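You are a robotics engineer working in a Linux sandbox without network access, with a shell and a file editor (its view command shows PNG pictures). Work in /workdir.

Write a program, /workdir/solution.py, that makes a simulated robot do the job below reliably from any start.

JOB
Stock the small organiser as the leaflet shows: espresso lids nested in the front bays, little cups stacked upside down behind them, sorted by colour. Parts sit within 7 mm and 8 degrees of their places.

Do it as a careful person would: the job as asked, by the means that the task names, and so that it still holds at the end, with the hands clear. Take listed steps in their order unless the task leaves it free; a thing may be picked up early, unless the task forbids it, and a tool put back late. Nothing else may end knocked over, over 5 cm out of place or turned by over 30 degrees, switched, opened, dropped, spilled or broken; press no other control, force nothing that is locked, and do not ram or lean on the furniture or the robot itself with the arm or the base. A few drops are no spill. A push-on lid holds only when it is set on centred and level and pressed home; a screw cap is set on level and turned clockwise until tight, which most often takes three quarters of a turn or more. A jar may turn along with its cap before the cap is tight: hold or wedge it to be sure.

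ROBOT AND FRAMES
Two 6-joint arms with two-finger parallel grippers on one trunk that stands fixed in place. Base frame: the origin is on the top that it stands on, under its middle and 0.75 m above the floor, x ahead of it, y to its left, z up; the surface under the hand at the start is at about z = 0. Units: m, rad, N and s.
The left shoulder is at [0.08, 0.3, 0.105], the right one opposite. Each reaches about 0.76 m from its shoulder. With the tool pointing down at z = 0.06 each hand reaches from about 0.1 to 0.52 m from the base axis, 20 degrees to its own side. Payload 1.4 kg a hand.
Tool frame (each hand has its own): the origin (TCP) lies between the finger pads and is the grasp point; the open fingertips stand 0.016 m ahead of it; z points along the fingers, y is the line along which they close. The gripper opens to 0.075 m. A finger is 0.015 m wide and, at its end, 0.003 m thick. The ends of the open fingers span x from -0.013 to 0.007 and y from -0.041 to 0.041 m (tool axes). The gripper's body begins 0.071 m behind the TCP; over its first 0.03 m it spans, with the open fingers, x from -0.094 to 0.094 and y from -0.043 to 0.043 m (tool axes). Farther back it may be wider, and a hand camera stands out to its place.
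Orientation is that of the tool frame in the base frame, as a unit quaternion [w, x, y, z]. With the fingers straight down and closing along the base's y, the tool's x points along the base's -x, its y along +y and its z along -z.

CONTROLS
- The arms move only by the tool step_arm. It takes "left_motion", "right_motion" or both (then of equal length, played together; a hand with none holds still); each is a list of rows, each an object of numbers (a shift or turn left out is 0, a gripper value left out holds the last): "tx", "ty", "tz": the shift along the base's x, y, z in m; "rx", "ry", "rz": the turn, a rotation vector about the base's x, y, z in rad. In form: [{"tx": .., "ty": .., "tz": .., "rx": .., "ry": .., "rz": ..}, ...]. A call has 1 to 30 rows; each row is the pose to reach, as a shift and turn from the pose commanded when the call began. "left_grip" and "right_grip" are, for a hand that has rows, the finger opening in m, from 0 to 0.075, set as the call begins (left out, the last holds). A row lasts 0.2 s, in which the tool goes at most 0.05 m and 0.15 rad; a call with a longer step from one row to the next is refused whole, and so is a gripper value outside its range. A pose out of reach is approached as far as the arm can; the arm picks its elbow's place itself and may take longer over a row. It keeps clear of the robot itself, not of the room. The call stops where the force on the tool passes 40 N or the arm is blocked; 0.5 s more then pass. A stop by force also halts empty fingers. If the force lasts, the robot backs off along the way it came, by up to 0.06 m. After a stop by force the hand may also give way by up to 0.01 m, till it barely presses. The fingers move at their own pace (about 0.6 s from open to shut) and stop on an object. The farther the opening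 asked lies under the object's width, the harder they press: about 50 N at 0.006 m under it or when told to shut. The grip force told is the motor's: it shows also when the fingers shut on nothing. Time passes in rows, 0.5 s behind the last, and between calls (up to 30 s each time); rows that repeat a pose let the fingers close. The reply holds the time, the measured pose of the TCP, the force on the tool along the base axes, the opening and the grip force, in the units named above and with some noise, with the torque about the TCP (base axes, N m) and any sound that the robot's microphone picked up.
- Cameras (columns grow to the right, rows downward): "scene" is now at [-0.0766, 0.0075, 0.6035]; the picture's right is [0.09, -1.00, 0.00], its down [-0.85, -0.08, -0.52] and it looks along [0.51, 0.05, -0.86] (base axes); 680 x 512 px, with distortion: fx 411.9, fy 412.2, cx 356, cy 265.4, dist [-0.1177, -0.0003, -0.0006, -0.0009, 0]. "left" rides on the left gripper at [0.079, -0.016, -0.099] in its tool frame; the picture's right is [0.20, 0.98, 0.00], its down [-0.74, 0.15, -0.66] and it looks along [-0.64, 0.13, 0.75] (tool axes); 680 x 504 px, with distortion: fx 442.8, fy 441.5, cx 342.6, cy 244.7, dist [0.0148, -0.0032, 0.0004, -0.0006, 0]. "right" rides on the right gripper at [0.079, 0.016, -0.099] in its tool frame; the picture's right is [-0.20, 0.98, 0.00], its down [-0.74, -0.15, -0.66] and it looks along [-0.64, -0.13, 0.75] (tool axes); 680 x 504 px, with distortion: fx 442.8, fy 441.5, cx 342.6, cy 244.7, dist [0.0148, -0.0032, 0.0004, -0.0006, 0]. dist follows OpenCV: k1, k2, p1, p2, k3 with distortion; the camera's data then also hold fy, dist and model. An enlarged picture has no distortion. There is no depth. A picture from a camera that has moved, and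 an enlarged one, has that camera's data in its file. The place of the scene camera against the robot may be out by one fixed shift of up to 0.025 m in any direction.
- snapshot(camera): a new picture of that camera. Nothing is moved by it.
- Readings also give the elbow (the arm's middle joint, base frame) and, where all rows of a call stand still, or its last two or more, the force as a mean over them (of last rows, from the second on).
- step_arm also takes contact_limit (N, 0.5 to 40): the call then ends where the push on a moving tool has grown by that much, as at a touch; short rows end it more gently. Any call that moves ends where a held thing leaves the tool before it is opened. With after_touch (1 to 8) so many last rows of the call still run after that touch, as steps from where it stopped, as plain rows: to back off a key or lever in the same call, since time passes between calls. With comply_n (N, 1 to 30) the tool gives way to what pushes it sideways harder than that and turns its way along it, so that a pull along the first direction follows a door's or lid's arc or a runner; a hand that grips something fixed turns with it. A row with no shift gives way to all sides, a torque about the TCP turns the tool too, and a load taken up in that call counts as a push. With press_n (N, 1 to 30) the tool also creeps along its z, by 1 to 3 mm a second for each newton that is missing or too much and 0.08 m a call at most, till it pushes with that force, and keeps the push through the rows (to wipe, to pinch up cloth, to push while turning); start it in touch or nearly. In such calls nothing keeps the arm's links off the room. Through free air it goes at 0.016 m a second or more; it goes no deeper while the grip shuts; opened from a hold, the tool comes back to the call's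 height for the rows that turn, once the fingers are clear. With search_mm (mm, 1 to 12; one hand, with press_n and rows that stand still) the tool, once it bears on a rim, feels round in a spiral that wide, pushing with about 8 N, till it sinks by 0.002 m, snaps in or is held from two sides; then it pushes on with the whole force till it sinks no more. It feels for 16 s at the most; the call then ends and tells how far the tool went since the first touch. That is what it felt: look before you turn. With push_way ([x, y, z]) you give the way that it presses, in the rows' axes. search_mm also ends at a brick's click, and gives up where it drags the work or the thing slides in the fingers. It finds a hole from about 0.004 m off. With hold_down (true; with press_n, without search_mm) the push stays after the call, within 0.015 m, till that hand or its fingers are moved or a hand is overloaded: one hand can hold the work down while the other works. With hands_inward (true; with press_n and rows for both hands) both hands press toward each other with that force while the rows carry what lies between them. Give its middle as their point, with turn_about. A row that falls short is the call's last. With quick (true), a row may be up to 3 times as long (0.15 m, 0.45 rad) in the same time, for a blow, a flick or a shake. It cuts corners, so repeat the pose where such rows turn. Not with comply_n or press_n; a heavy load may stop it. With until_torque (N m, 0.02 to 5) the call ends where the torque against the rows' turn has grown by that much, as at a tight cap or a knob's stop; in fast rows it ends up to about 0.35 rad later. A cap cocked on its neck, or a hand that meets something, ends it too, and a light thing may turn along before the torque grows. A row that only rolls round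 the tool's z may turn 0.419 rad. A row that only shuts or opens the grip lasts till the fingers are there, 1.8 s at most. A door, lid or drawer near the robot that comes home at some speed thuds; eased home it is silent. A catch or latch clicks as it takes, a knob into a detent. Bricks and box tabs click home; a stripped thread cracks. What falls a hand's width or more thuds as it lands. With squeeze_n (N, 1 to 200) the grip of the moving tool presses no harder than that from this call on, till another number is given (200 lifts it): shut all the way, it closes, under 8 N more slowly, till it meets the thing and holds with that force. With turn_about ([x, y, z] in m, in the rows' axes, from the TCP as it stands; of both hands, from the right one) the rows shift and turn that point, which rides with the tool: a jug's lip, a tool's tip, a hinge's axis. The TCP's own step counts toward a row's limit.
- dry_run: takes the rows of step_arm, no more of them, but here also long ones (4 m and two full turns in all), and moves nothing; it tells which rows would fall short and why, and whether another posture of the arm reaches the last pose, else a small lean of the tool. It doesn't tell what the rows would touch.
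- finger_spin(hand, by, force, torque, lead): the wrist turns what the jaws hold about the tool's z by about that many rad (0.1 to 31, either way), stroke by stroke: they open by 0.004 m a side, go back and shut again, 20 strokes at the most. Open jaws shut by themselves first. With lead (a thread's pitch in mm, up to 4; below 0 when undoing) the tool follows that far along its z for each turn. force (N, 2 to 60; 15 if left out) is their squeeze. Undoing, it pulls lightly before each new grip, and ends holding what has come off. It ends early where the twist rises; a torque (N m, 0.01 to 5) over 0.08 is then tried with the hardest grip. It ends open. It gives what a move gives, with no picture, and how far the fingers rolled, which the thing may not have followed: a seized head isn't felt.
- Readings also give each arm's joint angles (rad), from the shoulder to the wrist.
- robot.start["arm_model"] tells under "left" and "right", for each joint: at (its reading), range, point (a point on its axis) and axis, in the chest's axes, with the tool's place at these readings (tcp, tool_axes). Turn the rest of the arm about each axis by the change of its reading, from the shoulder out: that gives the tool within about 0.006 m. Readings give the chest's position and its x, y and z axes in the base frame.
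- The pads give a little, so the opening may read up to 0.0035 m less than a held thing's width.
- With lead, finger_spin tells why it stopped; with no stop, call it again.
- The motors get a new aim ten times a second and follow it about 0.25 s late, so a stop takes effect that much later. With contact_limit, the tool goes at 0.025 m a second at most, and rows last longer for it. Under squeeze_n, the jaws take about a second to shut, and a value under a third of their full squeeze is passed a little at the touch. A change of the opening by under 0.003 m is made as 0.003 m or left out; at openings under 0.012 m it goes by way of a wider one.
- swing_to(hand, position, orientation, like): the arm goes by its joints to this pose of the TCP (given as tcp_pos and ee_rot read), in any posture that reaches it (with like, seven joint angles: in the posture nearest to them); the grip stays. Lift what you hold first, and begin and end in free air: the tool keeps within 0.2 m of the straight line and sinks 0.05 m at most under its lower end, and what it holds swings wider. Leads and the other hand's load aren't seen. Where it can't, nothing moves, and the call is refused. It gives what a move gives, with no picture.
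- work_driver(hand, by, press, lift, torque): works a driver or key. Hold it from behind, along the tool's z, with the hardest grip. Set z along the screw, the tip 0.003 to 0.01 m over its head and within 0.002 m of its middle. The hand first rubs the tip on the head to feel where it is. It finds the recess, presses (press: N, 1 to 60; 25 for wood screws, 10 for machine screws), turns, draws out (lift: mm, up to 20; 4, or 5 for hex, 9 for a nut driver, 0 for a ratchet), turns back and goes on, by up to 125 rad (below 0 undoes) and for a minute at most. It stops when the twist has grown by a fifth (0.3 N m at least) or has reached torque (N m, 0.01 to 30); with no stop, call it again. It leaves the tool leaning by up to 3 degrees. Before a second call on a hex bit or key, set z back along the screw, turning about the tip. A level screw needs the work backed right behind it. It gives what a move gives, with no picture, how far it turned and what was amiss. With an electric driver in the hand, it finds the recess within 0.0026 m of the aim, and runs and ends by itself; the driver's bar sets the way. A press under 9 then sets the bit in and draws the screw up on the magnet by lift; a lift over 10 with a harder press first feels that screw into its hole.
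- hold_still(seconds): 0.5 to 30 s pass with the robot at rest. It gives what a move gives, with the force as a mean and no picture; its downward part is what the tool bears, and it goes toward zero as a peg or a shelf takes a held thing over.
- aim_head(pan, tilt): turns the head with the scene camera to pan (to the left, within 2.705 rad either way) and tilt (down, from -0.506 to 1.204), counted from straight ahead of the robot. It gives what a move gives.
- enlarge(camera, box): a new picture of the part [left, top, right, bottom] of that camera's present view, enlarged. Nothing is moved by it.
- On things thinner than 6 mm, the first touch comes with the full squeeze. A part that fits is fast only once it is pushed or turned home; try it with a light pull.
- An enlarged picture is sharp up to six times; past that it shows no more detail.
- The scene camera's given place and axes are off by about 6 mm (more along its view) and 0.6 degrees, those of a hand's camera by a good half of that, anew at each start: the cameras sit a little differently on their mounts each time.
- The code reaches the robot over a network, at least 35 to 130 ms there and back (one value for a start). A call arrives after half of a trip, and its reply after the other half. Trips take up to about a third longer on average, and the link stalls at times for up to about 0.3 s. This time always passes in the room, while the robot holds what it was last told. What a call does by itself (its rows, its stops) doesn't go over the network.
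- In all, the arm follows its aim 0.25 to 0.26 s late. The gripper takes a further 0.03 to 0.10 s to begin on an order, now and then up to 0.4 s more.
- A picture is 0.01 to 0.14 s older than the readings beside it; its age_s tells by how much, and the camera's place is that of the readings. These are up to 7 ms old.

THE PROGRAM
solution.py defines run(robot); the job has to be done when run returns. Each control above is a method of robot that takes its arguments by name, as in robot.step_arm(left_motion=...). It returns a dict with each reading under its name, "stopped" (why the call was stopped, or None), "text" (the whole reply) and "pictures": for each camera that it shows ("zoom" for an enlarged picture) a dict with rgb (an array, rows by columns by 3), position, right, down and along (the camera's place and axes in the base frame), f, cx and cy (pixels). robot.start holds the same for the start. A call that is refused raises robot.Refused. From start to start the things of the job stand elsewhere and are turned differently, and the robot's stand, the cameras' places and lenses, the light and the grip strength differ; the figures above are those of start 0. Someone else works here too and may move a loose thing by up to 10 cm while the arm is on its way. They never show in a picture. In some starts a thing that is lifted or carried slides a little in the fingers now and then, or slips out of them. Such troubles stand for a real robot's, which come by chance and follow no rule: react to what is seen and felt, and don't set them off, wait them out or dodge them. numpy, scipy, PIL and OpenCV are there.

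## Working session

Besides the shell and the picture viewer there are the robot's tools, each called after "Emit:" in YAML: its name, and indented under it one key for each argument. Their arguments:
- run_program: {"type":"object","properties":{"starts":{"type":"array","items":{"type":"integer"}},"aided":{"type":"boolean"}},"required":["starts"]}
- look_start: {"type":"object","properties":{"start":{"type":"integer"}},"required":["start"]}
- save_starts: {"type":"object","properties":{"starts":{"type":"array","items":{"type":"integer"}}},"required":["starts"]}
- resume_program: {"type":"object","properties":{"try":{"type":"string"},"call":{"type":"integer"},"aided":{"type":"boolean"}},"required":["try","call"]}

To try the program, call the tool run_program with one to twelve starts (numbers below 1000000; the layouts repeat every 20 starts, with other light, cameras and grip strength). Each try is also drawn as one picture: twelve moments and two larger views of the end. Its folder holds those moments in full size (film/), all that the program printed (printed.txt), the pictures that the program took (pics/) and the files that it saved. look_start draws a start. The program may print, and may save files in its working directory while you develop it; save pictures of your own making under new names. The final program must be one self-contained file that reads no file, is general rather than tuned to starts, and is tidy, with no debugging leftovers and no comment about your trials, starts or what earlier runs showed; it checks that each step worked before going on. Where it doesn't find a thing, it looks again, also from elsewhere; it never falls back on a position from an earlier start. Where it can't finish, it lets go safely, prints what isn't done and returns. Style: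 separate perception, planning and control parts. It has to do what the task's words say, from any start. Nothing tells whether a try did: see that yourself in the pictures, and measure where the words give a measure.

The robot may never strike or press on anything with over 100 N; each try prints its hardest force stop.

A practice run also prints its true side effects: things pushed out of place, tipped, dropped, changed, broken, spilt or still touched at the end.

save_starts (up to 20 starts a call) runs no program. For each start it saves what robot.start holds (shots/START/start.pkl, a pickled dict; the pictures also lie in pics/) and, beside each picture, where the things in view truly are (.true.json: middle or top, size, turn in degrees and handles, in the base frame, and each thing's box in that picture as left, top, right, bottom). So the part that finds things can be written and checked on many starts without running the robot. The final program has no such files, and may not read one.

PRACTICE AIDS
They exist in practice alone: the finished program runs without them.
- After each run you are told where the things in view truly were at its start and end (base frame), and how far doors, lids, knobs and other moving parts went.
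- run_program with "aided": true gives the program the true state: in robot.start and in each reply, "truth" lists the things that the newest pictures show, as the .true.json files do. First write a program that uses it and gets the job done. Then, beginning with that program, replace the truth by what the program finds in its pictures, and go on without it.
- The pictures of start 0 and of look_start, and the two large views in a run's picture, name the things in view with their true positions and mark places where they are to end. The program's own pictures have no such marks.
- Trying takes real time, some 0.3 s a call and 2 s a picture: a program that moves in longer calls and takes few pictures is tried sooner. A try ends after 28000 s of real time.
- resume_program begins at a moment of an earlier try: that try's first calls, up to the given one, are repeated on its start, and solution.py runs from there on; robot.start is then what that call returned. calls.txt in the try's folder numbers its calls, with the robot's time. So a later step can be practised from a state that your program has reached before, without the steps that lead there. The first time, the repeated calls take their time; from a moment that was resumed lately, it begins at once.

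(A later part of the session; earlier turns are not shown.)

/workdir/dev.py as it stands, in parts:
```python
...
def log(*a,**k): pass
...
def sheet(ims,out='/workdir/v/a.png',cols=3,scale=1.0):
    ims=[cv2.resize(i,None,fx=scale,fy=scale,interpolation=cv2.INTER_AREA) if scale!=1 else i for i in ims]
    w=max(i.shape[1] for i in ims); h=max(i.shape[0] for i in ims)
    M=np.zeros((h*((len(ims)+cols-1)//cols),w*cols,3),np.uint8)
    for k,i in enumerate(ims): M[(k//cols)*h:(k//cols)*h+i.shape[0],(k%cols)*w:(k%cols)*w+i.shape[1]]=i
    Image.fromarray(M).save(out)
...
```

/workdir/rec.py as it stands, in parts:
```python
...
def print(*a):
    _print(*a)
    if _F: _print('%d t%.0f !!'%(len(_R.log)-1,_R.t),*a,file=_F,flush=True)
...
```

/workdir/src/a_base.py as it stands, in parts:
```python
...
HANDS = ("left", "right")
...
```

View /workdir/v/a.png

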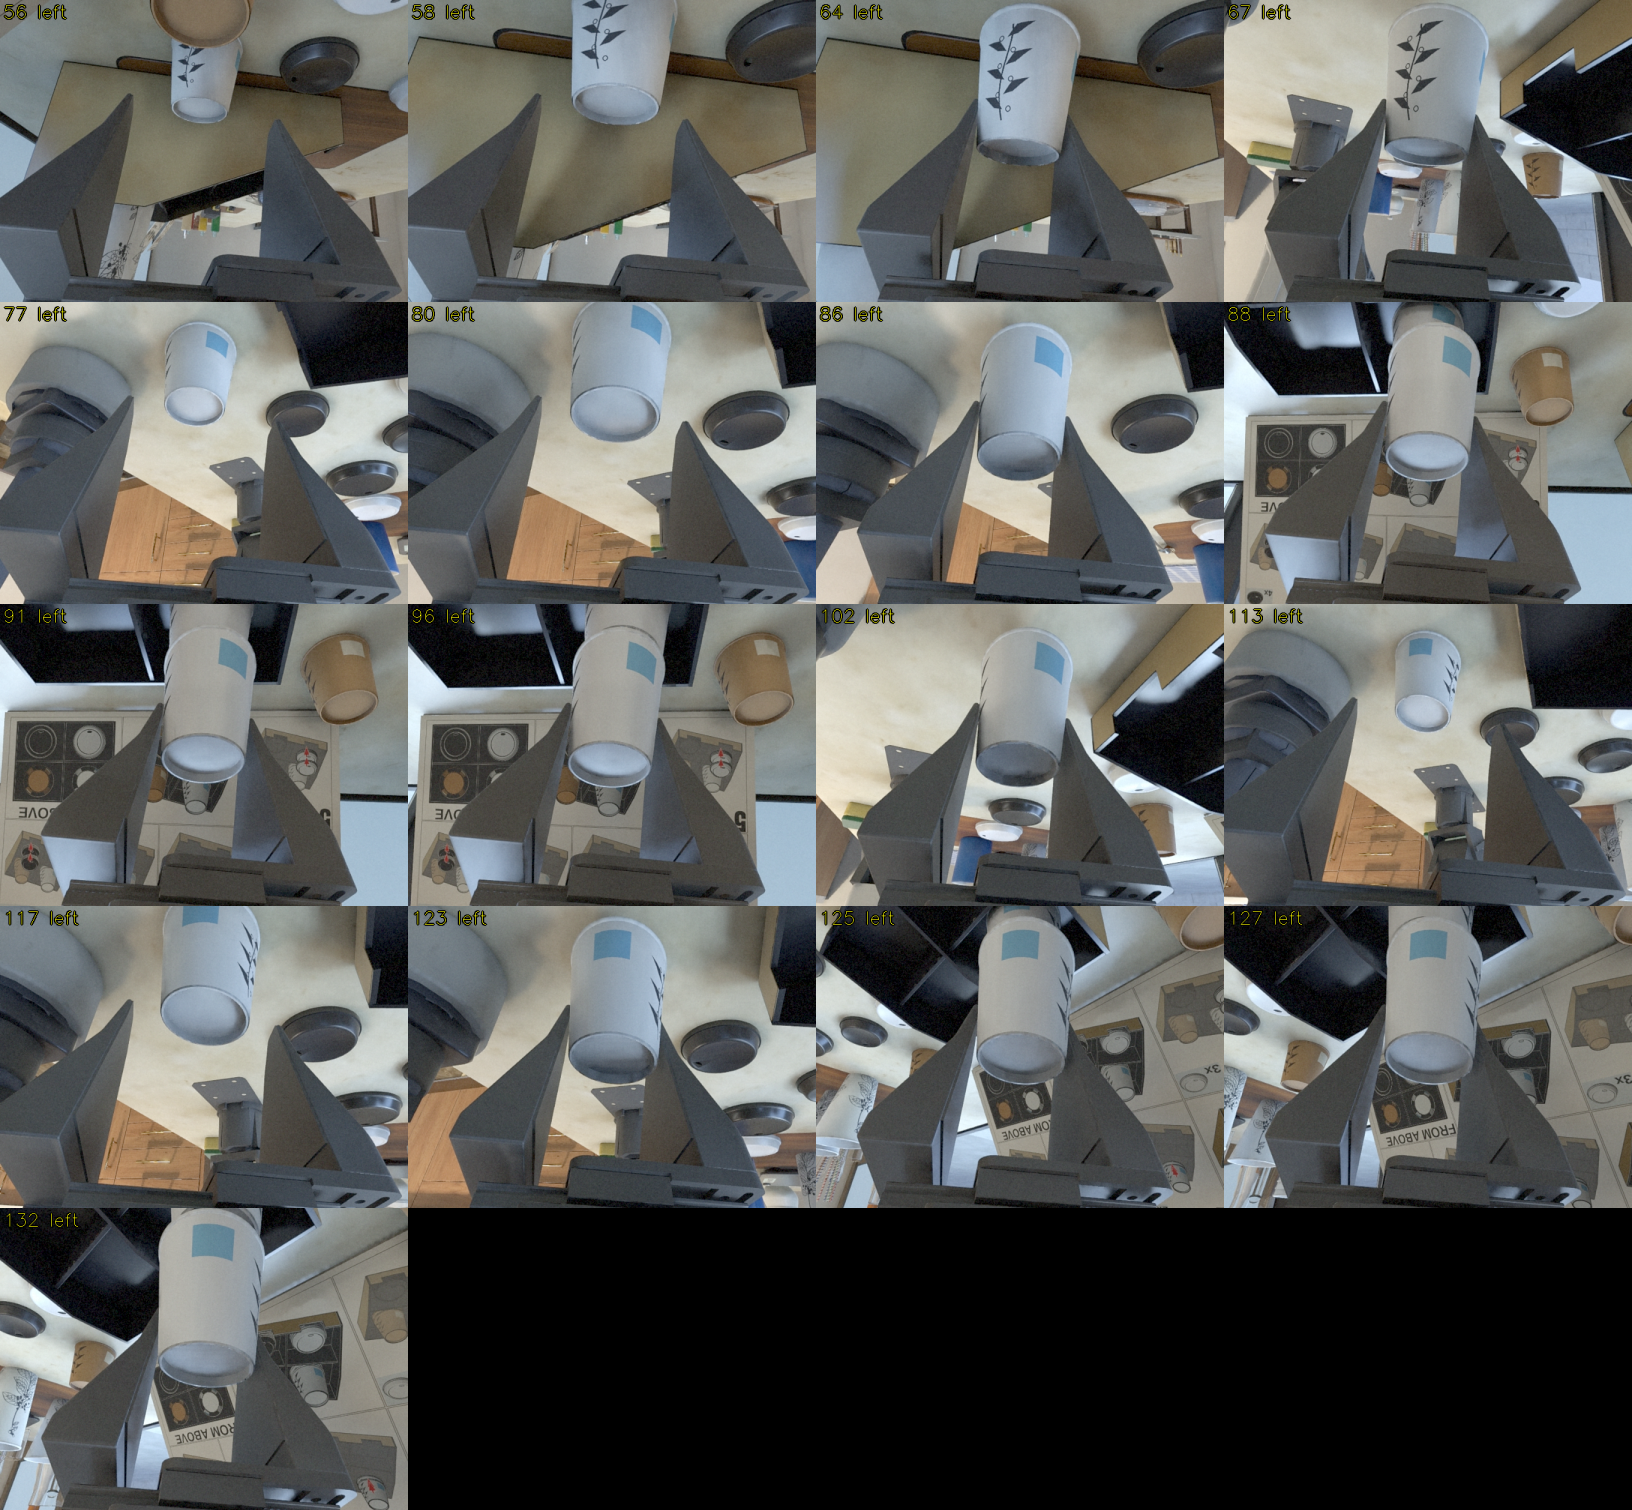

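```bash
cd /workdir; cat > t13.py <<'E'
from dev import *
rec=pickle.load(open(glob.glob('runs/'+sys.argv[1])[0]+'/log.pkl','rb'))
a,b=int(sys.argv[2]),int(sys.argv[3])
for k in range(a,min(b,len(rec))):
    nm,ar,r=rec[k]
    T=r.get('truth')
    if T and any(h in r.get('pictures',{}) for h in HANDS):
        T=T if isinstance(T,list) else T['things']
        print(k,[ (t['centre'],t['size'],t['yaw'],t['tilt']) for t in T if t['name']=='little paper cup'])
    if nm=='step_arm':
        for h in HANDS:
            if h+'_motion' in ar and r[h+'_finger_gap']<0.07: print('   ',k,ar.get(h+'_grip'),r[h+'_finger_gap'],r[h+'_grip_force'],r['stopped'] and 'STOP',[l for l in r['text'].split('\n') if 'sound' in l or 'heard' in l])
E
python t13.py 011_start21 55 135 | cut -c1-220; python - <<'E'
from dev import *
rec=pickle.load(open('runs/011_start21/log.pkl','rb')); print(rec[129][2]['text']); print([t for t in rec[132][2]['truth']][:3] if isinstance(rec[132][2]['truth'],list) else rec[132][2]['truth'].keys())
E
```

```text
56 [([0.32, 0.072, 0.059], [0.062, 0.062, 0.062], -90.0, 0), ([0.387, 0.283, 0.031], [0.062, 0.062, 0.062], -45.0, 0), ([0.392, 0.187, 0.031], [0.062, 0.062, 0.062], -65.0, 0), ([0.391, -0.23, 0.031], [0.062, 0.062, 0.06
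58 [([0.32, 0.072, 0.059], [0.062, 0.062, 0.062], -90.0, 0), ([0.387, 0.283, 0.031], [0.062, 0.062, 0.062], -45.0, 0), ([0.392, 0.187, 0.031], [0.062, 0.062, 0.062], -65.0, 0), ([0.391, -0.23, 0.031], [0.062, 0.062, 0.06
    61 0.0445 0.0445 3.1 STOP []
    62 None 0.0445 3.3 None []
    63 None 0.0445 3.3 None []
64 [([0.32, 0.072, 0.059], [0.062, 0.062, 0.062], -90.0, 0), ([0.388, 0.282, 0.053], [0.062, 0.062, 0.062], -45.0, 0), ([0.392, 0.187, 0.031], [0.062, 0.062, 0.062], -65.0, 0), ([0.391, -0.23, 0.031], [0.062, 0.062, 0.06
    65 None 0.0445 3.4 None []
    66 None 0.0445 3.5 None []
67 [([0.32, 0.072, 0.059], [0.062, 0.062, 0.062], -90.0, 0), ([0.128, -0.026, 0.061], [0.062, 0.062, 0.062], 150.0, 1), ([0.392, 0.187, 0.031], [0.062, 0.062, 0.062], -65.0, 0), ([0.391, -0.23, 0.031], [0.062, 0.062, 0.0
    68 None 0.0445 3.3 None []
    69 None 0.0445 3.7 None []
77 [([0.32, 0.072, 0.059], [0.062, 0.062, 0.062], -90.0, 0), ([0.129, -0.027, 0.031], [0.062, 0.062, 0.062], 149.0, 0), ([0.392, 0.187, 0.031], [0.062, 0.062, 0.062], -65.0, 0), ([0.391, -0.23, 0.031], [0.062, 0.062, 0.0
80 [([0.32, 0.072, 0.059], [0.062, 0.062, 0.062], -90.0, 0), ([0.129, -0.027, 0.031], [0.062, 0.062, 0.062], 149.0, 0), ([0.392, 0.187, 0.031], [0.062, 0.062, 0.062], -65.0, 0), ([0.391, -0.23, 0.031], [0.062, 0.062, 0.0
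    83 0.0445 0.0442 0.0 STOP ['heard: crack']
    84 None 0.0444 1.2 None []
    85 None 0.0444 1.2 None []
86 [([0.32, 0.072, 0.059], [0.062, 0.062, 0.062], -90.0, 0), ([0.13, -0.027, 0.053], [0.062, 0.062, 0.062], 149.0, 0), ([0.392, 0.187, 0.031], [0.062, 0.062, 0.062], -65.0, 0), ([0.391, -0.23, 0.031], [0.062, 0.062, 0.06
    87 None 0.0444 1.4 None []
88 [([0.32, 0.072, 0.059], [0.062, 0.062, 0.062], -90.0, 0), ([0.289, 0.083, 0.145], [0.062, 0.062, 0.062], -91.0, 1), ([0.392, 0.187, 0.031], [0.062, 0.062, 0.062], -65.0, 0), ([0.391, -0.23, 0.031], [0.062, 0.062, 0.06
    89 None 0.0444 1.8 None []
    90 None 0.0444 1.9 None []
91 [([0.32, 0.072, 0.059], [0.062, 0.062, 0.062], -90.0, 0), ([0.32, 0.075, 0.13], [0.062, 0.062, 0.062], -90.0, 0), ([0.392, 0.187, 0.031], [0.062, 0.062, 0.062], -65.0, 0), ([0.391, -0.23, 0.031], [0.062, 0.062, 0.062]
    92 None 0.0448 3.6 None []
    93 None 0.0456 9.2 None []
    94 None 0.0444 1.1 STOP []
    95 None 0.0444 1.1 None []
96 [([0.317, 0.077, 0.059], [0.062, 0.062, 0.062], -92.0, 0), ([0.32, 0.074, 0.129], [0.062, 0.062, 0.062], -92.0, 1), ([0.392, 0.187, 0.031], [0.062, 0.062, 0.062], -65.0, 0), ([0.391, -0.23, 0.031], [0.062, 0.062, 0.06
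    97 None 0.0444 1.5 None []
    98 None 0.0444 1.5 None []
    100 None 0.0444 1.6 None []
    101 None 0.0444 1.5 None []
102 [([0.317, 0.077, 0.059], [0.062, 0.062, 0.062], -92.0, 0), ([0.132, -0.027, 0.059], [0.062, 0.062, 0.062], -159.0, 1), ([0.392, 0.187, 0.031], [0.062, 0.062, 0.062], -65.0, 0), ([0.391, -0.23, 0.031], [0.062, 0.062, 
    103 None 0.0444 1.9 None []
    104 None 0.0444 1.4 None []
113 [([0.317, 0.077, 0.059], [0.062, 0.062, 0.062], -92.0, 0), ([0.127, -0.027, 0.031], [0.062, 0.062, 0.062], -160.0, 0), ([0.392, 0.187, 0.031], [0.062, 0.062, 0.062], -65.0, 0), ([0.391, -0.23, 0.031], [0.062, 0.062, 
117 [([0.317, 0.077, 0.059], [0.062, 0.062, 0.062], -92.0, 0), ([0.127, -0.027, 0.031], [0.062, 0.062, 0.062], -160.0, 0), ([0.392, 0.187, 0.031], [0.062, 0.062, 0.062], -65.0, 0), ([0.391, -0.23, 0.031], [0.062, 0.062, 
    120 0.0445 0.0444 1.9 None []
    121 None 0.0443 2.4 STOP []
    122 None 0.0443 2.0 None []
123 [([0.317, 0.077, 0.059], [0.062, 0.062, 0.062], -92.0, 0), ([0.127, -0.026, 0.048], [0.062, 0.062, 0.062], -160.0, 1), ([0.392, 0.187, 0.031], [0.062, 0.062, 0.062], -65.0, 0), ([0.391, -0.23, 0.031], [0.062, 0.062, 
    124 None 0.0443 2.7 None []
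125 [([0.317, 0.077, 0.059], [0.062, 0.062, 0.062], -92.0, 0), ([0.298, 0.101, 0.147], [0.062, 0.062, 0.062], -96.0, 1), ([0.392, 0.187, 0.031], [0.062, 0.062, 0.062], -65.0, 0), ([0.391, -0.23, 0.031], [0.062, 0.062, 0.
    126 None 0.0443 1.9 None []
127 [([0.317, 0.077, 0.059], [0.062, 0.062, 0.062], -92.0, 0), ([0.32, 0.079, 0.131], [0.062, 0.062, 0.062], -90.0, 1), ([0.392, 0.187, 0.031], [0.062, 0.062, 0.062], -65.0, 0), ([0.391, -0.23, 0.031], [0.062, 0.062, 0.0
    128 None 0.0453 7.5 None []
    129 None 0.0451 6.5 None []
    130 None 0.0442 1.1 STOP []
    131 None 0.0442 1.1 None []
132 [([0.315, 0.083, 0.059], [0.062, 0.062, 0.062], -101.0, 0), ([0.319, 0.077, 0.13], [0.062, 0.062, 0.062], -101.0, 3), ([0.392, 0.187, 0.031], [0.062, 0.062, 0.062], -65.0, 0), ([0.391, -0.23, 0.031], [0.062, 0.062, 0
time_s: 216.3
left_tcp_pos: [0.3258, 0.0543, 0.1085]
left_ee_rot: [0.185, 0.435, 0.879, -0.061]
left_force: [3.0, -1.9, 6.5]
left_ft_torque: [0.03, 0.14, -0.03]
left_finger_gap: 0.0451
left_grip_force: 6.5
left_joint angles: [0.763, 0.148, 0.0, 1.738, 0.866, 1.566, -0.155]
left_elbow: [0.103, 0.2588, 0.3659]
right_tcp_pos: [0.1371, -0.4493, 0.1544]
right_ee_rot: [0.03, 0.58, 0.814, -0.027]
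right_force: [-0.2, 0.1, -0.4]
right_ft_torque: [0.01, 0.0, -0.01]
right_finger_gap: 0.0746
right_grip_force: 0.0
right_joint angles: [-1.107, -0.293, 0.0, 1.946, 1.41, 1.592, 0.131]
right_elbow: [0.0351, -0.2501, 0.3579]
left joints allow a turn about the tool's z of: [1.92, -2.269]
chest position: [0.0, 0.0, 0.105]
chest axes: [[1.0, 0.0, 0.0001], [0.0, 1.0, 0.0], [-0.0001, 0.0, 1.0]]
head pan, tilt: [0.0, 0.951]
[{'name': 'small organiser', 'centre': [0.282, 0.025, 0.033], 'size': [0.201, 0.157, 0.066], 'yaw': -90.0, 'tilt': 0, 'foot_top_z': [0.0, 0.066]}, {'name': 'little paper cup', 'centre': [0.315, 0.083, 0.059], 'size': [0.062, 0.062, 0.062], 'yaw': -101.0, 'tilt': 0, 'foot_top_z': [0.028, 0.09]}, {'name': 'little paper cup', 'centre': [0.319, 0.077, 0.13], 'size': [0.062, 0.062, 0.062], 'yaw': -101.0, 'tilt': 3, 'foot_top_z': [0.096, 0.163]}]
```

```bash
cd /workdir; python t13.py 011_start29 20 135 | grep -i crack; python t13.py 011_start0 20 135 | grep -i -E 'heard'; cat > solution.py <<'E'
def run(robot):
    Z=dict(tx=0.,ty=0.,tz=0.)
    def go(tag,rows=1,tz=0.,**k):
        r=robot.step_arm(right_motion=[dict(Z,tz=tz)]*rows,**k)
        print('%-8s t%.1f gap %.1f F %.1f z %.1f %s %s'%(tag,r['time_s'],r['right_finger_gap']*1e3,r['right_grip_force'],r['right_tcp_pos'][2]*1e3,'STOP' if r['stopped'] else '',[l for l in r['text'].split('\n') if 'heard' in l] or ''),end=' | ')
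        return r
    for sq,g,pre in ((200,0.049,0.056),(200,0.048,0.056),(200,0.047,0.054),(1,0.046,None),(1,0.046,0.056),(1.5,0.046,0.056),(2,0.046,0.056),(2,0.047,None),(1,0.0,None),(2,0.0,0.056),(3,0.045,0.056),(200,0.048,0.056)):
        print('\n',sq,g,pre)
        for n in range(3):
            if pre: go('pre',right_grip=pre,squeeze_n=200)
            go('grip',right_grip=g,squeeze_n=sq); go('wait',3); go('open',right_grip=0.07,squeeze_n=200); print()
E
```

```text
    65 None 0.0445 0.0 STOP ['heard: crack']
```

Emit:
resume_program:
  try: "011_start21"
  call: 33
  aided: true

```text
start 21: the program ran to its end; ended at 217 s after 135 calls; force stops 0; side effects: none; picture: runs/012_start21/film.png
truly, at the start (base frame, m): small organiser middle [0.282, 0.025, 0.033], turned -90.0 degrees; little paper cup middle [0.397, -0.138, 0.031], turned -115.0 degrees; little paper cup middle [0.387, 0.283, 0.031], turned -45.0 degrees; little paper cup middle [0.392, 0.187, 0.031], turned -65.0 degrees; little paper cup middle [0.391, -0.23, 0.031], turned 4.0 degrees; espresso lid middle [0.177, -0.14, 0.008], turned -70.0 degrees; espresso lid middle [0.282, -0.23, 0.008], turned 33.0 degrees; espresso lid middle [0.289, 0.283, 0.008], turned 116.0 degrees; espresso lid middle [0.187, 0.189, 0.008], turned -164.0 degrees; espresso lid middle [0.295, 0.189, 0.008], turned -130.0 degrees; espresso lid middle [0.176, 0.293, 0.008], turned -56.0 degrees; espresso lid middle [0.299, -0.138, 0.008], turned 36.0 degrees; paper cup middle [0.34, -0.42, 0.065], turned -70.0 degrees; paper cup middle [0.476, 0.387, 0.157], turned 157.0 degrees; paper cup middle [0.476, 0.387, 0.173], turned 112.0 degrees; cup lid middle [0.296, 0.387, 0.041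], turned 120.0 degrees
truly, at the end (base frame, m): small organiser middle [0.282, 0.025, 0.033], turned -90.0 degrees; little paper cup middle [0.397, -0.14, 0.031], turned -117.0 degrees; little paper cup middle [0.387, 0.283, 0.031], turned -45.0 degrees; little paper cup middle [0.392, 0.187, 0.031], turned -65.0 degrees; little paper cup middle [0.391, -0.23, 0.031], turned 4.0 degrees; espresso lid middle [0.177, -0.14, 0.008], turned -70.0 degrees; espresso lid middle [0.282, -0.23, 0.008], turned 33.0 degrees; espresso lid middle [0.289, 0.283, 0.008], turned 116.0 degrees; espresso lid middle [0.187, 0.189, 0.008], turned -164.0 degrees; espresso lid middle [0.295, 0.189, 0.008], turned -130.0 degrees; espresso lid middle [0.176, 0.293, 0.008], turned -56.0 degrees; espresso lid middle [0.299, -0.138, 0.008], turned 36.0 degrees; organiser leaflet middle [0.556, 0.005, 0.133], turned -89.0 degrees; cup lid middle [0.296, 0.387, 0.041], turned 120.0 degrees; cup lid middle [0.296, 0.387, 0.035], turned 30.0 degrees; cup lid middle [0.215, -0.325, 0.009], turned 10.0 degrees
2.2 z 47.6   | wait     t152.2 gap 43.3 F 3.9 z 47.6 STOP  | open     t153.2 gap 70.2 F 0.1 z 47.6   | 

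 2 0.047 None
grip     t155.6 gap 46.4 F 1.4 z 47.6 STOP  | wait     t156.8 gap 46.4 F 1.2 z 47.6   | open     t157.8 gap 70.4 F 0.0 z 47.6   | 
grip     t160.0 gap 46.2 F 9.5 z 47.6   | wait     t160.4 gap 47.5 F 0.1 z 47.6 STOP  | open     t161.2 gap 70.5 F 0.1 z 47.6   | 
grip     t163.4 gap 47.3 F 13.0 z 47.6   | wait     t163.9 gap 46.7 F 0.0 z 47.6 STOP  | open     t164.9 gap 69.8 F 0.0 z 47.6   | 

 1 0.0 None
grip     t167.1 gap 47.9 F 0.8 z 47.6   | wait     t168.8 gap 42.9 F 3.6 z 47.6   | open     t169.7 gap 69.8 F 0.0 z 47.6   | 
grip     t171.9 gap 48.0 F 0.2 z 47.6   | wait     t173.1 gap 48.0 F 0.6 z 47.6   | open     t174.1 gap 70.0 F 0.1 z 47.5   | 
grip     t176.3 gap 48.1 F 0.6 z 47.5   | wait     t178.3 gap 45.3 F 0.1 z 47.5   | open     t179.3 gap 69.8 F 0.1 z 47.5   | 

 2 0.0 0.056
pre      t180.3 gap 55.9 F 0.1 z 47.5   | grip     t181.7 gap 47.0 F 0.6 z 47.5   | wait     t182.9 gap 42.9 F 3.0 z 47.5   | open     t183.9 gap 69.8 F 0.1 z 47.5   | 
pre      t184.9 gap 55.9 F 0.1 z 47.5   | grip     t186.3 gap 46.3 F 1.0 z 47.5   | wait     t188.0 gap 42.8 F 1.6 z 47.5   | open     t189.0 gap 69.8 F 0.1 z 47.5   | 
pre      t190.0 gap 55.8 F 0.2 z 47.5   | grip     t191.2 gap 47.0 F 1.0 z 47.5   | wait     t192.4 gap 42.5 F 3.7 z 47.5   | open     t193.4 gap 69.5 F 0.0 z 47.5   | 

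 3 0.045 0.056
pre      t194.4 gap 55.5 F 0.1 z 47.5   | grip     t195.6 gap 46.2 F 1.6 z 47.5   | wait     t196.2 gap 44.8 F 1.2 z 47.5 STOP  | open     t197.2 gap 69.8 F 0.2 z 47.5   | 
pre      t198.2 gap 55.9 F 0.2 z 47.5   | grip     t199.4 gap 47.1 F 0.9 z 47.5   | wait     t199.9 gap 45.5 F 2.2 z 47.5 STOP  | open     t200.9 gap 69.5 F 0.0 z 47.5   | 
pre      t201.9 gap 56.5 F 0.1 z 47.5   | grip     t203.8 gap 45.9 F 2.2 z 47.5 STOP  | wait     t204.5 gap 45.3 F 1.7 z 47.6 STOP  | open     t205.5 gap 70.3 F 0.0 z 47.6   | 

 200 0.048 0.056
pre      t206.5 gap 56.3 F 0.0 z 47.6   | grip     t207.3 gap 46.5 F 3.9 z 47.6   | wait     t208.5 gap 49.1 F 0.1 z 47.6   | open     t209.5 gap 70.1 F 0.1 z 47.6   | 
pre      t210.5 gap 56.1 F 0.1 z 47.6   | grip     t211.5 gap 46.1 F 1.9 z 47.6 STOP  | wait     t212.7 gap 49.1 F 0.2 z 47.6   | open     t213.7 gap 70.0 F 0.1 z 47.6   | 
pre      t214.7 gap 56.0 F 0.1 z 47.6   | grip     t215.5 gap 48.2 F 1.0 z 47.6   | wait     t216.1 gap 48.1 F 0.7 z 47.6 STOP  | open     t217.1 gap 70.1 F 0.2 z 47.5   |
```

```bash
cd /workdir; cat runs/012_start21/printed.txt | cut -c1-200 | head -42
```

```text
 200 0.049 0.056
pre      t65.0 gap 56.0 F 0.1 z 47.6   | grip     t66.0 gap 49.2 F 1.3 z 47.8   | wait     t67.2 gap 49.2 F 0.6 z 47.7   | open     t68.2 gap 70.2 F 0.1 z 47.6   | 
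pre      t69.2 gap 56.2 F 0.1 z 47.6   | grip     t70.4 gap 47.9 F 1.6 z 47.6 STOP  | wait     t71.6 gap 47.9 F 1.0 z 47.6   | open     t72.5 gap 69.8 F 0.1 z 47.6   | 
pre      t73.5 gap 55.8 F 0.0 z 47.6   | grip     t74.8 gap 49.0 F 0.3 z 47.6 STOP  | wait     t76.0 gap 49.0 F 1.2 z 47.6   | open     t77.0 gap 69.8 F 0.1 z 47.6   | 

 200 0.048 0.056
pre      t77.9 gap 55.9 F 0.1 z 47.6   | grip     t78.9 gap 48.2 F 1.4 z 47.6   | wait     t80.1 gap 48.2 F 1.3 z 47.6   | open     t81.1 gap 70.2 F 0.0 z 47.6   | 
pre      t82.1 gap 56.2 F 0.0 z 47.6   | grip     t83.2 gap 46.9 F 2.1 z 47.6 STOP  | wait     t84.4 gap 46.9 F 2.3 z 47.6   | open     t85.4 gap 69.8 F 0.1 z 47.6   | 
pre      t86.4 gap 55.9 F 0.1 z 47.6   | grip     t87.4 gap 48.2 F 1.0 z 47.6   | wait     t88.0 gap 48.2 F 1.6 z 47.6 STOP  | open     t89.0 gap 70.2 F 0.2 z 47.6   | 

 200 0.047 0.054
pre      t90.0 gap 54.2 F 0.1 z 47.6   | grip     t91.1 gap 45.6 F 2.2 z 47.6 STOP  | wait     t92.3 gap 45.6 F 2.9 z 47.5   | open     t93.3 gap 69.7 F 0.1 z 47.5   | 
pre      t94.3 gap 53.7 F 0.0 z 47.5   | grip     t95.3 gap 47.1 F 2.4 z 47.5   | wait     t95.9 gap 47.1 F 2.2 z 47.5 STOP  | open     t96.9 gap 70.1 F 0.2 z 47.5   | 
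pre      t97.9 gap 54.1 F 0.1 z 47.5   | grip     t98.7 gap 47.5 F 2.0 z 47.5   | wait     t99.9 gap 47.4 F 1.7 z 47.5   | open     t100.9 gap 70.4 F 0.0 z 47.5   | 

 1 0.046 None
grip     t103.1 gap 48.6 F 0.5 z 47.5   | wait     t104.3 gap 48.6 F 0.6 z 47.5   | open     t105.3 gap 69.6 F 0.2 z 47.5   | 
grip     t107.9 gap 46.7 F 2.1 z 47.5   | wait     t108.5 gap 46.1 F 2.6 z 47.5 STOP  | open     t109.4 gap 70.1 F 0.0 z 47.5   | 
grip     t111.6 gap 48.4 F 0.9 z 47.6   | wait     t112.8 gap 48.4 F 1.1 z 47.6   | open     t113.8 gap 70.4 F 0.1 z 47.6   | 

 1 0.046 0.056
pre      t114.8 gap 56.4 F 0.1 z 47.6   | grip     t116.2 gap 49.6 F 0.9 z 47.6   | wait     t117.5 gap 49.6 F 0.4 z 47.6   | open     t118.5 gap 69.6 F 0.0 z 47.6   | 
pre      t119.5 gap 55.5 F 0.1 z 47.6   | grip     t120.7 gap 49.7 F 0.8 z 47.6   | wait     t122.7 gap 48.2 F 1.4 z 47.6   | open     t123.7 gap 70.2 F 0.2 z 47.6   | 
pre      t124.7 gap 56.2 F 0.1 z 47.6   | grip     t125.8 gap 49.3 F 0.6 z 47.6   | wait     t127.0 gap 49.3 F 0.7 z 47.6   | open     t128.1 gap 70.3 F 0.1 z 47.6   | 

 1.5 0.046 0.056
pre      t129.1 gap 56.3 F 0.0 z 47.6   | grip     t130.3 gap 49.4 F 0.6 z 47.6   | wait     t131.2 gap 46.2 F 0.7 z 47.6 STOP  | open     t132.2 gap 70.2 F 0.1 z 47.6   | 
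pre      t133.2 gap 56.2 F 0.1 z 47.6   | grip     t134.6 gap 46.4 F 1.0 z 47.6   | wait     t135.8 gap 46.4 F 1.1 z 47.6   | open     t136.7 gap 70.4 F 0.1 z 47.6   | 
pre      t137.7 gap 56.4 F 0.1 z 47.6   | grip     t138.9 gap 46.7 F 2.3 z 47.6   | wait     t140.2 gap 46.6 F 0.9 z 47.6   | open     t141.2 gap 69.6 F 0.1 z 47.6   | 

 2 0.046 0.056
pre      t142.2 gap 55.5 F 0.0 z 47.6   | grip     t143.3 gap 45.8 F 4.7 z 47.6   | wait     t143.8 gap 45.0 F 1.9 z 47.6 STOP  | open     t144.8 gap 70.0 F 0.1 z 47.6   | 
pre      t145.8 gap 56.0 F 0.0 z 47.6   | grip     t147.2 gap 46.4 F 0.9 z 47.6   | wait     t148.4 gap 46.4 F 1.6 z 47.6   | open     t149.4 gap 70.4 F 0.1 z 47.6   | 
pre      t150.2 gap 56.4 F 0.0 z 47.6   | grip     t151.4 gap 46.7 F 2.2 z 47.6   | wait     t152.2 gap 43.3 F 3.9 z 47.6 STOP  | open     t153.2 gap 70.2 F 0.1 z 47.6   | 

 2 0.047 None
grip     t155.6 gap 46.4 F 1.4 z 47.6 STOP  | wait     t156.8 gap 46.4 F 1.2 z 47.6   | open     t157.8 gap 70.4 F 0.0 z 47.6   | 
grip     t160.0 gap 46.2 F 9.5 z 47.6   | wait     t160.4 gap 47.5 F 0.1 z 47.6 STOP  | open     t161.2 gap 70.5 F 0.1 z 47.6   | 
grip     t163.4 gap 47.3 F 13.0 z 47.6   | wait     t163.9 gap 46.7 F 0.0 z 47.6 STOP  | open     t164.9 gap 69.8 F 0.0 z 47.6   | 

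 1 0.0 None
```

```bash
cd /workdir; cat > solution.py <<'E'
import numpy as np
def run(robot):
    Z=dict(tx=0.,ty=0.,tz=0.)
    robot.snapshot(camera='right')
    def go(tag,rows=(Z,),**k):
        r=robot.step_arm(right_motion=list(rows),**k); T=r['truth']; p=np.array(r['right_tcp_pos'])
        c=min((t for t in T if t['name']=='little paper cup'),key=lambda t:np.linalg.norm(t['centre']-p))
        print('%s %.1f/%.1f%s%s'%(tag,r['right_finger_gap']*1e3,r['right_grip_force'],'*' if r['stopped'] else '',[l for l in r['text'].split('\n') if 'heard' in l] or ''),end=' ')
        if tag in('grip','up','back','open'): print(np.round((c['centre']-p)*1e3).astype(int),int(c['yaw']),c['tilt'],end=' ')
        print('|',end=' ')
        return r
    def to(tag,p,n):
        for _ in range(3):
            q=np.array(last[0]['right_tcp_pos']); d=p-q
            last[0]=go(tag,[dict(tx=d[0]*i/n,ty=d[1]*i/n,tz=d[2]*i/n) for i in range(1,n+1)])
            if not last[0]['stopped']: break
    last=[go('0')]; home=np.array(last[0]['right_tcp_pos']); print()
    for sq,g,pre in ((1,0.0475,0.055),(1.5,0.0475,0.055),(200,0.0485,0.053),(1,0.046,0.055)):
        print(sq,g,pre)
        for n in range(4):
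            go('pre',right_grip=pre,squeeze_n=200)
            last[0]=go('grip',right_grip=g,squeeze_n=sq)
            to('up',home+(0,0,0.03),3); to('a',home+(-0.12,-0.03,0.08),5); to('back',home+(0,0,0.02),5); to('dn',home+(0,0,0.007),2); to('dn',home,2)
            go('open',right_grip=0.07,squeeze_n=200); print()
E
```

```text
(no output)
```

Emit:
resume_program:
  try: "011_start21"
  call: 33
  aided: true

```text
start 21: the program ran to its end; ended at 220 s after 134 calls; force stops 0; side effects: none; picture: runs/013_start21/film.png
truly, at the start (base frame, m): small organiser middle [0.282, 0.025, 0.033], turned -90.0 degrees; little paper cup middle [0.397, -0.138, 0.031], turned -115.0 degrees; little paper cup middle [0.387, 0.283, 0.031], turned -45.0 degrees; little paper cup middle [0.392, 0.187, 0.031], turned -65.0 degrees; little paper cup middle [0.391, -0.23, 0.031], turned 4.0 degrees; espresso lid middle [0.177, -0.14, 0.008], turned -70.0 degrees; espresso lid middle [0.282, -0.23, 0.008], turned 33.0 degrees; espresso lid middle [0.289, 0.283, 0.008], turned 116.0 degrees; espresso lid middle [0.187, 0.189, 0.008], turned -164.0 degrees; espresso lid middle [0.295, 0.189, 0.008], turned -130.0 degrees; espresso lid middle [0.176, 0.293, 0.008], turned -56.0 degrees; espresso lid middle [0.299, -0.138, 0.008], turned 36.0 degrees; paper cup middle [0.34, -0.42, 0.065], turned -70.0 degrees; paper cup middle [0.476, 0.387, 0.157], turned 157.0 degrees; paper cup middle [0.476, 0.387, 0.173], turned 112.0 degrees; cup lid middle [0.296, 0.387, 0.041], turned 120.0 degrees
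truly, at the end (base frame, m): small organiser middle [0.282, 0.025, 0.033], turned -90.0 degrees; little paper cup middle [0.41, -0.137, 0.031], turned -116.0 degrees; little paper cup middle [0.387, 0.283, 0.031], turned -45.0 degrees; little paper cup middle [0.392, 0.187, 0.031], turned -65.0 degrees; little paper cup middle [0.391, -0.23, 0.031], turned 4.0 degrees; espresso lid middle [0.177, -0.14, 0.008], turned -70.0 degrees; espresso lid middle [0.282, -0.23, 0.008], turned 33.0 degrees; espresso lid middle [0.289, 0.283, 0.008], turned 116.0 degrees; espresso lid middle [0.187, 0.189, 0.008], turned -164.0 degrees; espresso lid middle [0.295, 0.189, 0.008], turned -130.0 degrees; espresso lid middle [0.176, 0.293, 0.008], turned -56.0 degrees; espresso lid middle [0.299, -0.138, 0.008], turned 36.0 degrees; organiser leaflet middle [0.556, 0.005, 0.133], turned -89.0 degrees; cup lid middle [0.296, 0.387, 0.041], turned 120.0 degrees; cup lid middle [0.296, 0.387, 0.035], turned 30.0 degrees; cup lid middle [0.215, -0.325, 0.009], turned 10.0 degrees
 -115 1 | up 47.3/1.8 [  3  10 -16] -115 1 | a 47.3/2.0 | back 47.3/1.6 [  3  11 -15] -115 1 | dn 47.3/1.8 | dn 47.3/2.1 | open 70.3/0.2 [  4   9 -19] -115 0 | 
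pre 55.3/0.1 | grip 48.6/1.4 [  4  10 -17] -115 1 | up 48.4/1.1 [  4   9 -17] -115 1 | a 48.4/1.1 | back 48.4/1.1 [  3  11 -17] -115 1 | dn 48.4/1.3 | dn 48.4/1.1 | open 70.5/0.0 [  4  11 -14] -115 0 | 
pre 55.5/0.2 | grip 48.7/0.8 [  4  11 -13] -115 0 | up 48.7/1.2 [  5  11 -15] -115 1 | a 48.7/1.2 | back 48.7/0.7 [  4  11 -14] -116 0 | dn 48.7/1.2 | dn 48.7/1.2 | open 69.7/0.1 [  5   9 -16] -116 0 | 
pre 54.7/0.1 | grip 47.9/5.8 [  5   9 -16] -116 0 | up 47.1/1.7* [  5   9 -16] -116 0 | up 47.1/2.2 [  5  10 -16] -116 0 | a 47.1/2.0 | back 47.1/2.2 [  4  10 -16] -116 0 | dn 47.1/2.0 | dn 47.1/1.8 | open 70.1/0.0 [  5  10 -14] -116 0 | 
200 0.0485 0.053
pre 53.1/0.0 | grip 48.3/1.3* [  6  10 -13] -116 1 | up 48.3/0.9 [  5  11 -14] -116 1 | a 48.3/1.3 | back 48.3/1.9 [  4  10 -13] -116 1 | dn 48.3/1.8 | dn 48.3/1.6 | open 70.3/0.0 [  6  10 -19] -116 0 | 
pre 53.4/0.0 | grip 48.5/0.8* [  6  11 -17] -116 1 | up 48.5/1.0 [  5  10 -17] -116 1 | a 48.5/1.2 | back 48.5/0.5 [  5  11 -16] -116 1 | dn 48.5/0.8 | dn 48.5/1.4 | open 69.5/0.0 [  7  12 -14] -116 0 | 
pre 53.5/0.1 | grip 48.8/1.6 [  7  10 -13] -116 0 | up 48.7/1.2 [  6  10 -14] -116 1 | a 48.7/0.5 | back 48.7/0.8 [  7  12 -13] -116 0 | dn 48.7/1.4 | dn 48.7/1.5 | open 69.7/0.0 [  7  11 -19] -116 0 | 
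pre 52.7/0.2 | grip 47.0/1.7* [  7  11 -18] -116 0 | up 46.9/1.6 [  7  11 -17] -116 1 | a 46.9/1.7 | back 46.9/1.4 [  7  12 -17] -116 0 | dn 46.9/1.3 | dn 46.9/1.6 | open 69.8/0.1 [  8  12 -15] -116 0 | 
1 0.046 0.055
pre 54.9/0.0 | grip 48.2/0.8 [  8  11 -15] -116 0 | up 48.1/1.4 [  7  11 -15] -116 1 | a 48.1/1.1 | back 48.1/1.0 [  8  11 -15] -116 1 | dn 48.1/1.4 | dn 48.1/1.0 | open 70.1/0.1 [ 10  11 -15] -116 0 | 
pre 55.1/0.1 | grip 48.3/1.4 [  9  11 -15] -116 0 | up 48.3/1.0 [  9  11 -15] -116 0 | a 48.3/1.0 | back 48.3/0.5 [  8  12 -15] -116 0 | dn 48.3/1.5 | dn 48.3/0.1 | open 70.3/0.2 [ 10  10 -15] -116 0 | 
pre 55.3/0.1 | grip 48.6/1.3 [ 10  11 -15] -116 0 | up 48.5/1.1 [  9  12 -15] -116 0 | a 48.5/0.9 | back 48.5/0.7 [  8  12 -15] -116 0 | dn 48.5/0.8 | dn 48.5/0.9 | open 70.5/0.1 [  9  11 -15] -116 0 | 
pre 55.5/0.0 | grip 49.6/0.8 [ 11  12 -12] -116 1 | up 46.0/2.6* [ 10  12 -12] -115 1 | up 46.0/2.3 [ 10  11 -12] -115 1 | a 46.0/2.4 | back 46.0/2.5 [  9  12 -13] -116 2 | dn 46.0/2.7 | dn 46.0/2.2 | open 70.0/0.1 [ 11  11 -16] -116 0 |
```

```bash
cd /workdir; cat runs/013_start21/printed.txt | cut -c1-300
```

```text
0 75.0/0.1 | 
1 0.0475 0.055
pre 55.0/0.1 | grip 49.2/1.3 [ -1   8 -17] -115 1 | up 49.1/0.7 [ -2   9 -16] -115 1 | a 49.1/1.1 | back 49.1/1.0 [ -2   9 -17] -115 0 | dn 49.1/0.6 | dn 49.1/1.2 | open 70.1/0.0 [ -1   9 -19] -115 0 | 
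pre 55.1/0.1 | grip 48.5/1.9 [ -1   9 -17] -115 0 | up 48.4/1.1 [ -1   9 -17] -115 0 | a 48.4/0.7 | back 48.4/1.5 [ -2  10 -17] -115 0 | dn 48.4/1.2 | dn 48.4/0.8 | open 70.4/0.1 [  0   9 -19] -115 0 | 
pre 55.4/0.2 | grip 48.7/1.6 [ -1   9 -18] -115 0 | up 48.5/0.8 [  0   9 -17] -115 1 | a 48.5/1.1 | back 48.5/1.4 [ -1  10 -18] -115 1 | dn 48.5/0.3 | dn 48.5/1.2 | open 69.5/0.0 [  1   8 -15] -115 0 | 
pre 54.5/0.1 | grip 50.6/1.3 [  2   9 -15] -115 0 | up 46.7/0.8* [  2  10 -30] -115 0 | up 46.7/0.2 [  1  10 -30] -115 0 | a 46.7/0.2 | back 46.7/0.9 [  0  10 -30] -115 1 | dn 46.7/0.5 | dn 47.1/3.4 | open 69.8/0.1 [  3  10 -16] -115 0 | 
1.5 0.0475 0.055
pre 54.9/0.0 | grip 47.6/3.1 [  4  10 -15] -115 0 | up 47.3/1.4* [  3  11 -16] -115 1 | up 47.3/1.8 [  3  10 -16] -115 1 | a 47.3/2.0 | back 47.3/1.6 [  3  11 -15] -115 1 | dn 47.3/1.8 | dn 47.3/2.1 | open 70.3/0.2 [  4   9 -19] -115 0 | 
pre 55.3/0.1 | grip 48.6/1.4 [  4  10 -17] -115 1 | up 48.4/1.1 [  4   9 -17] -115 1 | a 48.4/1.1 | back 48.4/1.1 [  3  11 -17] -115 1 | dn 48.4/1.3 | dn 48.4/1.1 | open 70.5/0.0 [  4  11 -14] -115 0 | 
pre 55.5/0.2 | grip 48.7/0.8 [  4  11 -13] -115 0 | up 48.7/1.2 [  5  11 -15] -115 1 | a 48.7/1.2 | back 48.7/0.7 [  4  11 -14] -116 0 | dn 48.7/1.2 | dn 48.7/1.2 | open 69.7/0.1 [  5   9 -16] -116 0 | 
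pre 54.7/0.1 | grip 47.9/5.8 [  5   9 -16] -116 0 | up 47.1/1.7* [  5   9 -16] -116 0 | up 47.1/2.2 [  5  10 -16] -116 0 | a 47.1/2.0 | back 47.1/2.2 [  4  10 -16] -116 0 | dn 47.1/2.0 | dn 47.1/1.8 | open 70.1/0.0 [  5  10 -14] -116 0 | 
200 0.0485 0.053
pre 53.1/0.0 | grip 48.3/1.3* [  6  10 -13] -116 1 | up 48.3/0.9 [  5  11 -14] -116 1 | a 48.3/1.3 | back 48.3/1.9 [  4  10 -13] -116 1 | dn 48.3/1.8 | dn 48.3/1.6 | open 70.3/0.0 [  6  10 -19] -116 0 | 
pre 53.4/0.0 | grip 48.5/0.8* [  6  11 -17] -116 1 | up 48.5/1.0 [  5  10 -17] -116 1 | a 48.5/1.2 | back 48.5/0.5 [  5  11 -16] -116 1 | dn 48.5/0.8 | dn 48.5/1.4 | open 69.5/0.0 [  7  12 -14] -116 0 | 
pre 53.5/0.1 | grip 48.8/1.6 [  7  10 -13] -116 0 | up 48.7/1.2 [  6  10 -14] -116 1 | a 48.7/0.5 | back 48.7/0.8 [  7  12 -13] -116 0 | dn 48.7/1.4 | dn 48.7/1.5 | open 69.7/0.0 [  7  11 -19] -116 0 | 
pre 52.7/0.2 | grip 47.0/1.7* [  7  11 -18] -116 0 | up 46.9/1.6 [  7  11 -17] -116 1 | a 46.9/1.7 | back 46.9/1.4 [  7  12 -17] -116 0 | dn 46.9/1.3 | dn 46.9/1.6 | open 69.8/0.1 [  8  12 -15] -116 0 | 
1 0.046 0.055
pre 54.9/0.0 | grip 48.2/0.8 [  8  11 -15] -116 0 | up 48.1/1.4 [  7  11 -15] -116 1 | a 48.1/1.1 | back 48.1/1.0 [  8  11 -15] -116 1 | dn 48.1/1.4 | dn 48.1/1.0 | open 70.1/0.1 [ 10  11 -15] -116 0 | 
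pre 55.1/0.1 | grip 48.3/1.4 [  9  11 -15] -116 0 | up 48.3/1.0 [  9  11 -15] -116 0 | a 48.3/1.0 | back 48.3/0.5 [  8  12 -15] -116 0 | dn 48.3/1.5 | dn 48.3/0.1 | open 70.3/0.2 [ 10  10 -15] -116 0 | 
pre 55.3/0.1 | grip 48.6/1.3 [ 10  11 -15] -116 0 | up 48.5/1.1 [  9  12 -15] -116 0 | a 48.5/0.9 | back 48.5/0.7 [  8  12 -15] -116 0 | dn 48.5/0.8 | dn 48.5/0.9 | open 70.5/0.1 [  9  11 -15] -116 0 | 
pre 55.5/0.0 | grip 49.6/0.8 [ 11  12 -12] -116 1 | up 46.0/2.6* [ 10  12 -12] -115 1 | up 46.0/2.3 [ 10  11 -12] -115 1 | a 46.0/2.4 | back 46.0/2.5 [  9  12 -13] -116 2 | dn 46.0/2.7 | dn 46.0/2.2 | open 70.0/0.1 [ 11  11 -16] -116 0 | 
```

```bash
cd /workdir; cat > t14.py <<'E'
from dev import *
ims=[]
for d in ['011_start29','008_start4','011_start0','011_start21']:
    rec=pickle.load(open('runs/'+d+'/log.pkl','rb'))
    k=[k for k,e in enumerate(rec) if e[0]=='aim_head'][0]+1
    im=np.asarray(rec[k][2]['pictures']['scene']['rgb'])
    im=(255*(im/255)**0.6).astype(np.uint8)[70:350,0:280]
    ims.append(cv2.resize(im,None,fx=2.6,fy=2.6,interpolation=cv2.INTER_CUBIC))
sheet(ims,cols=2)
E
python t14.py
```

```text
(no output)
```

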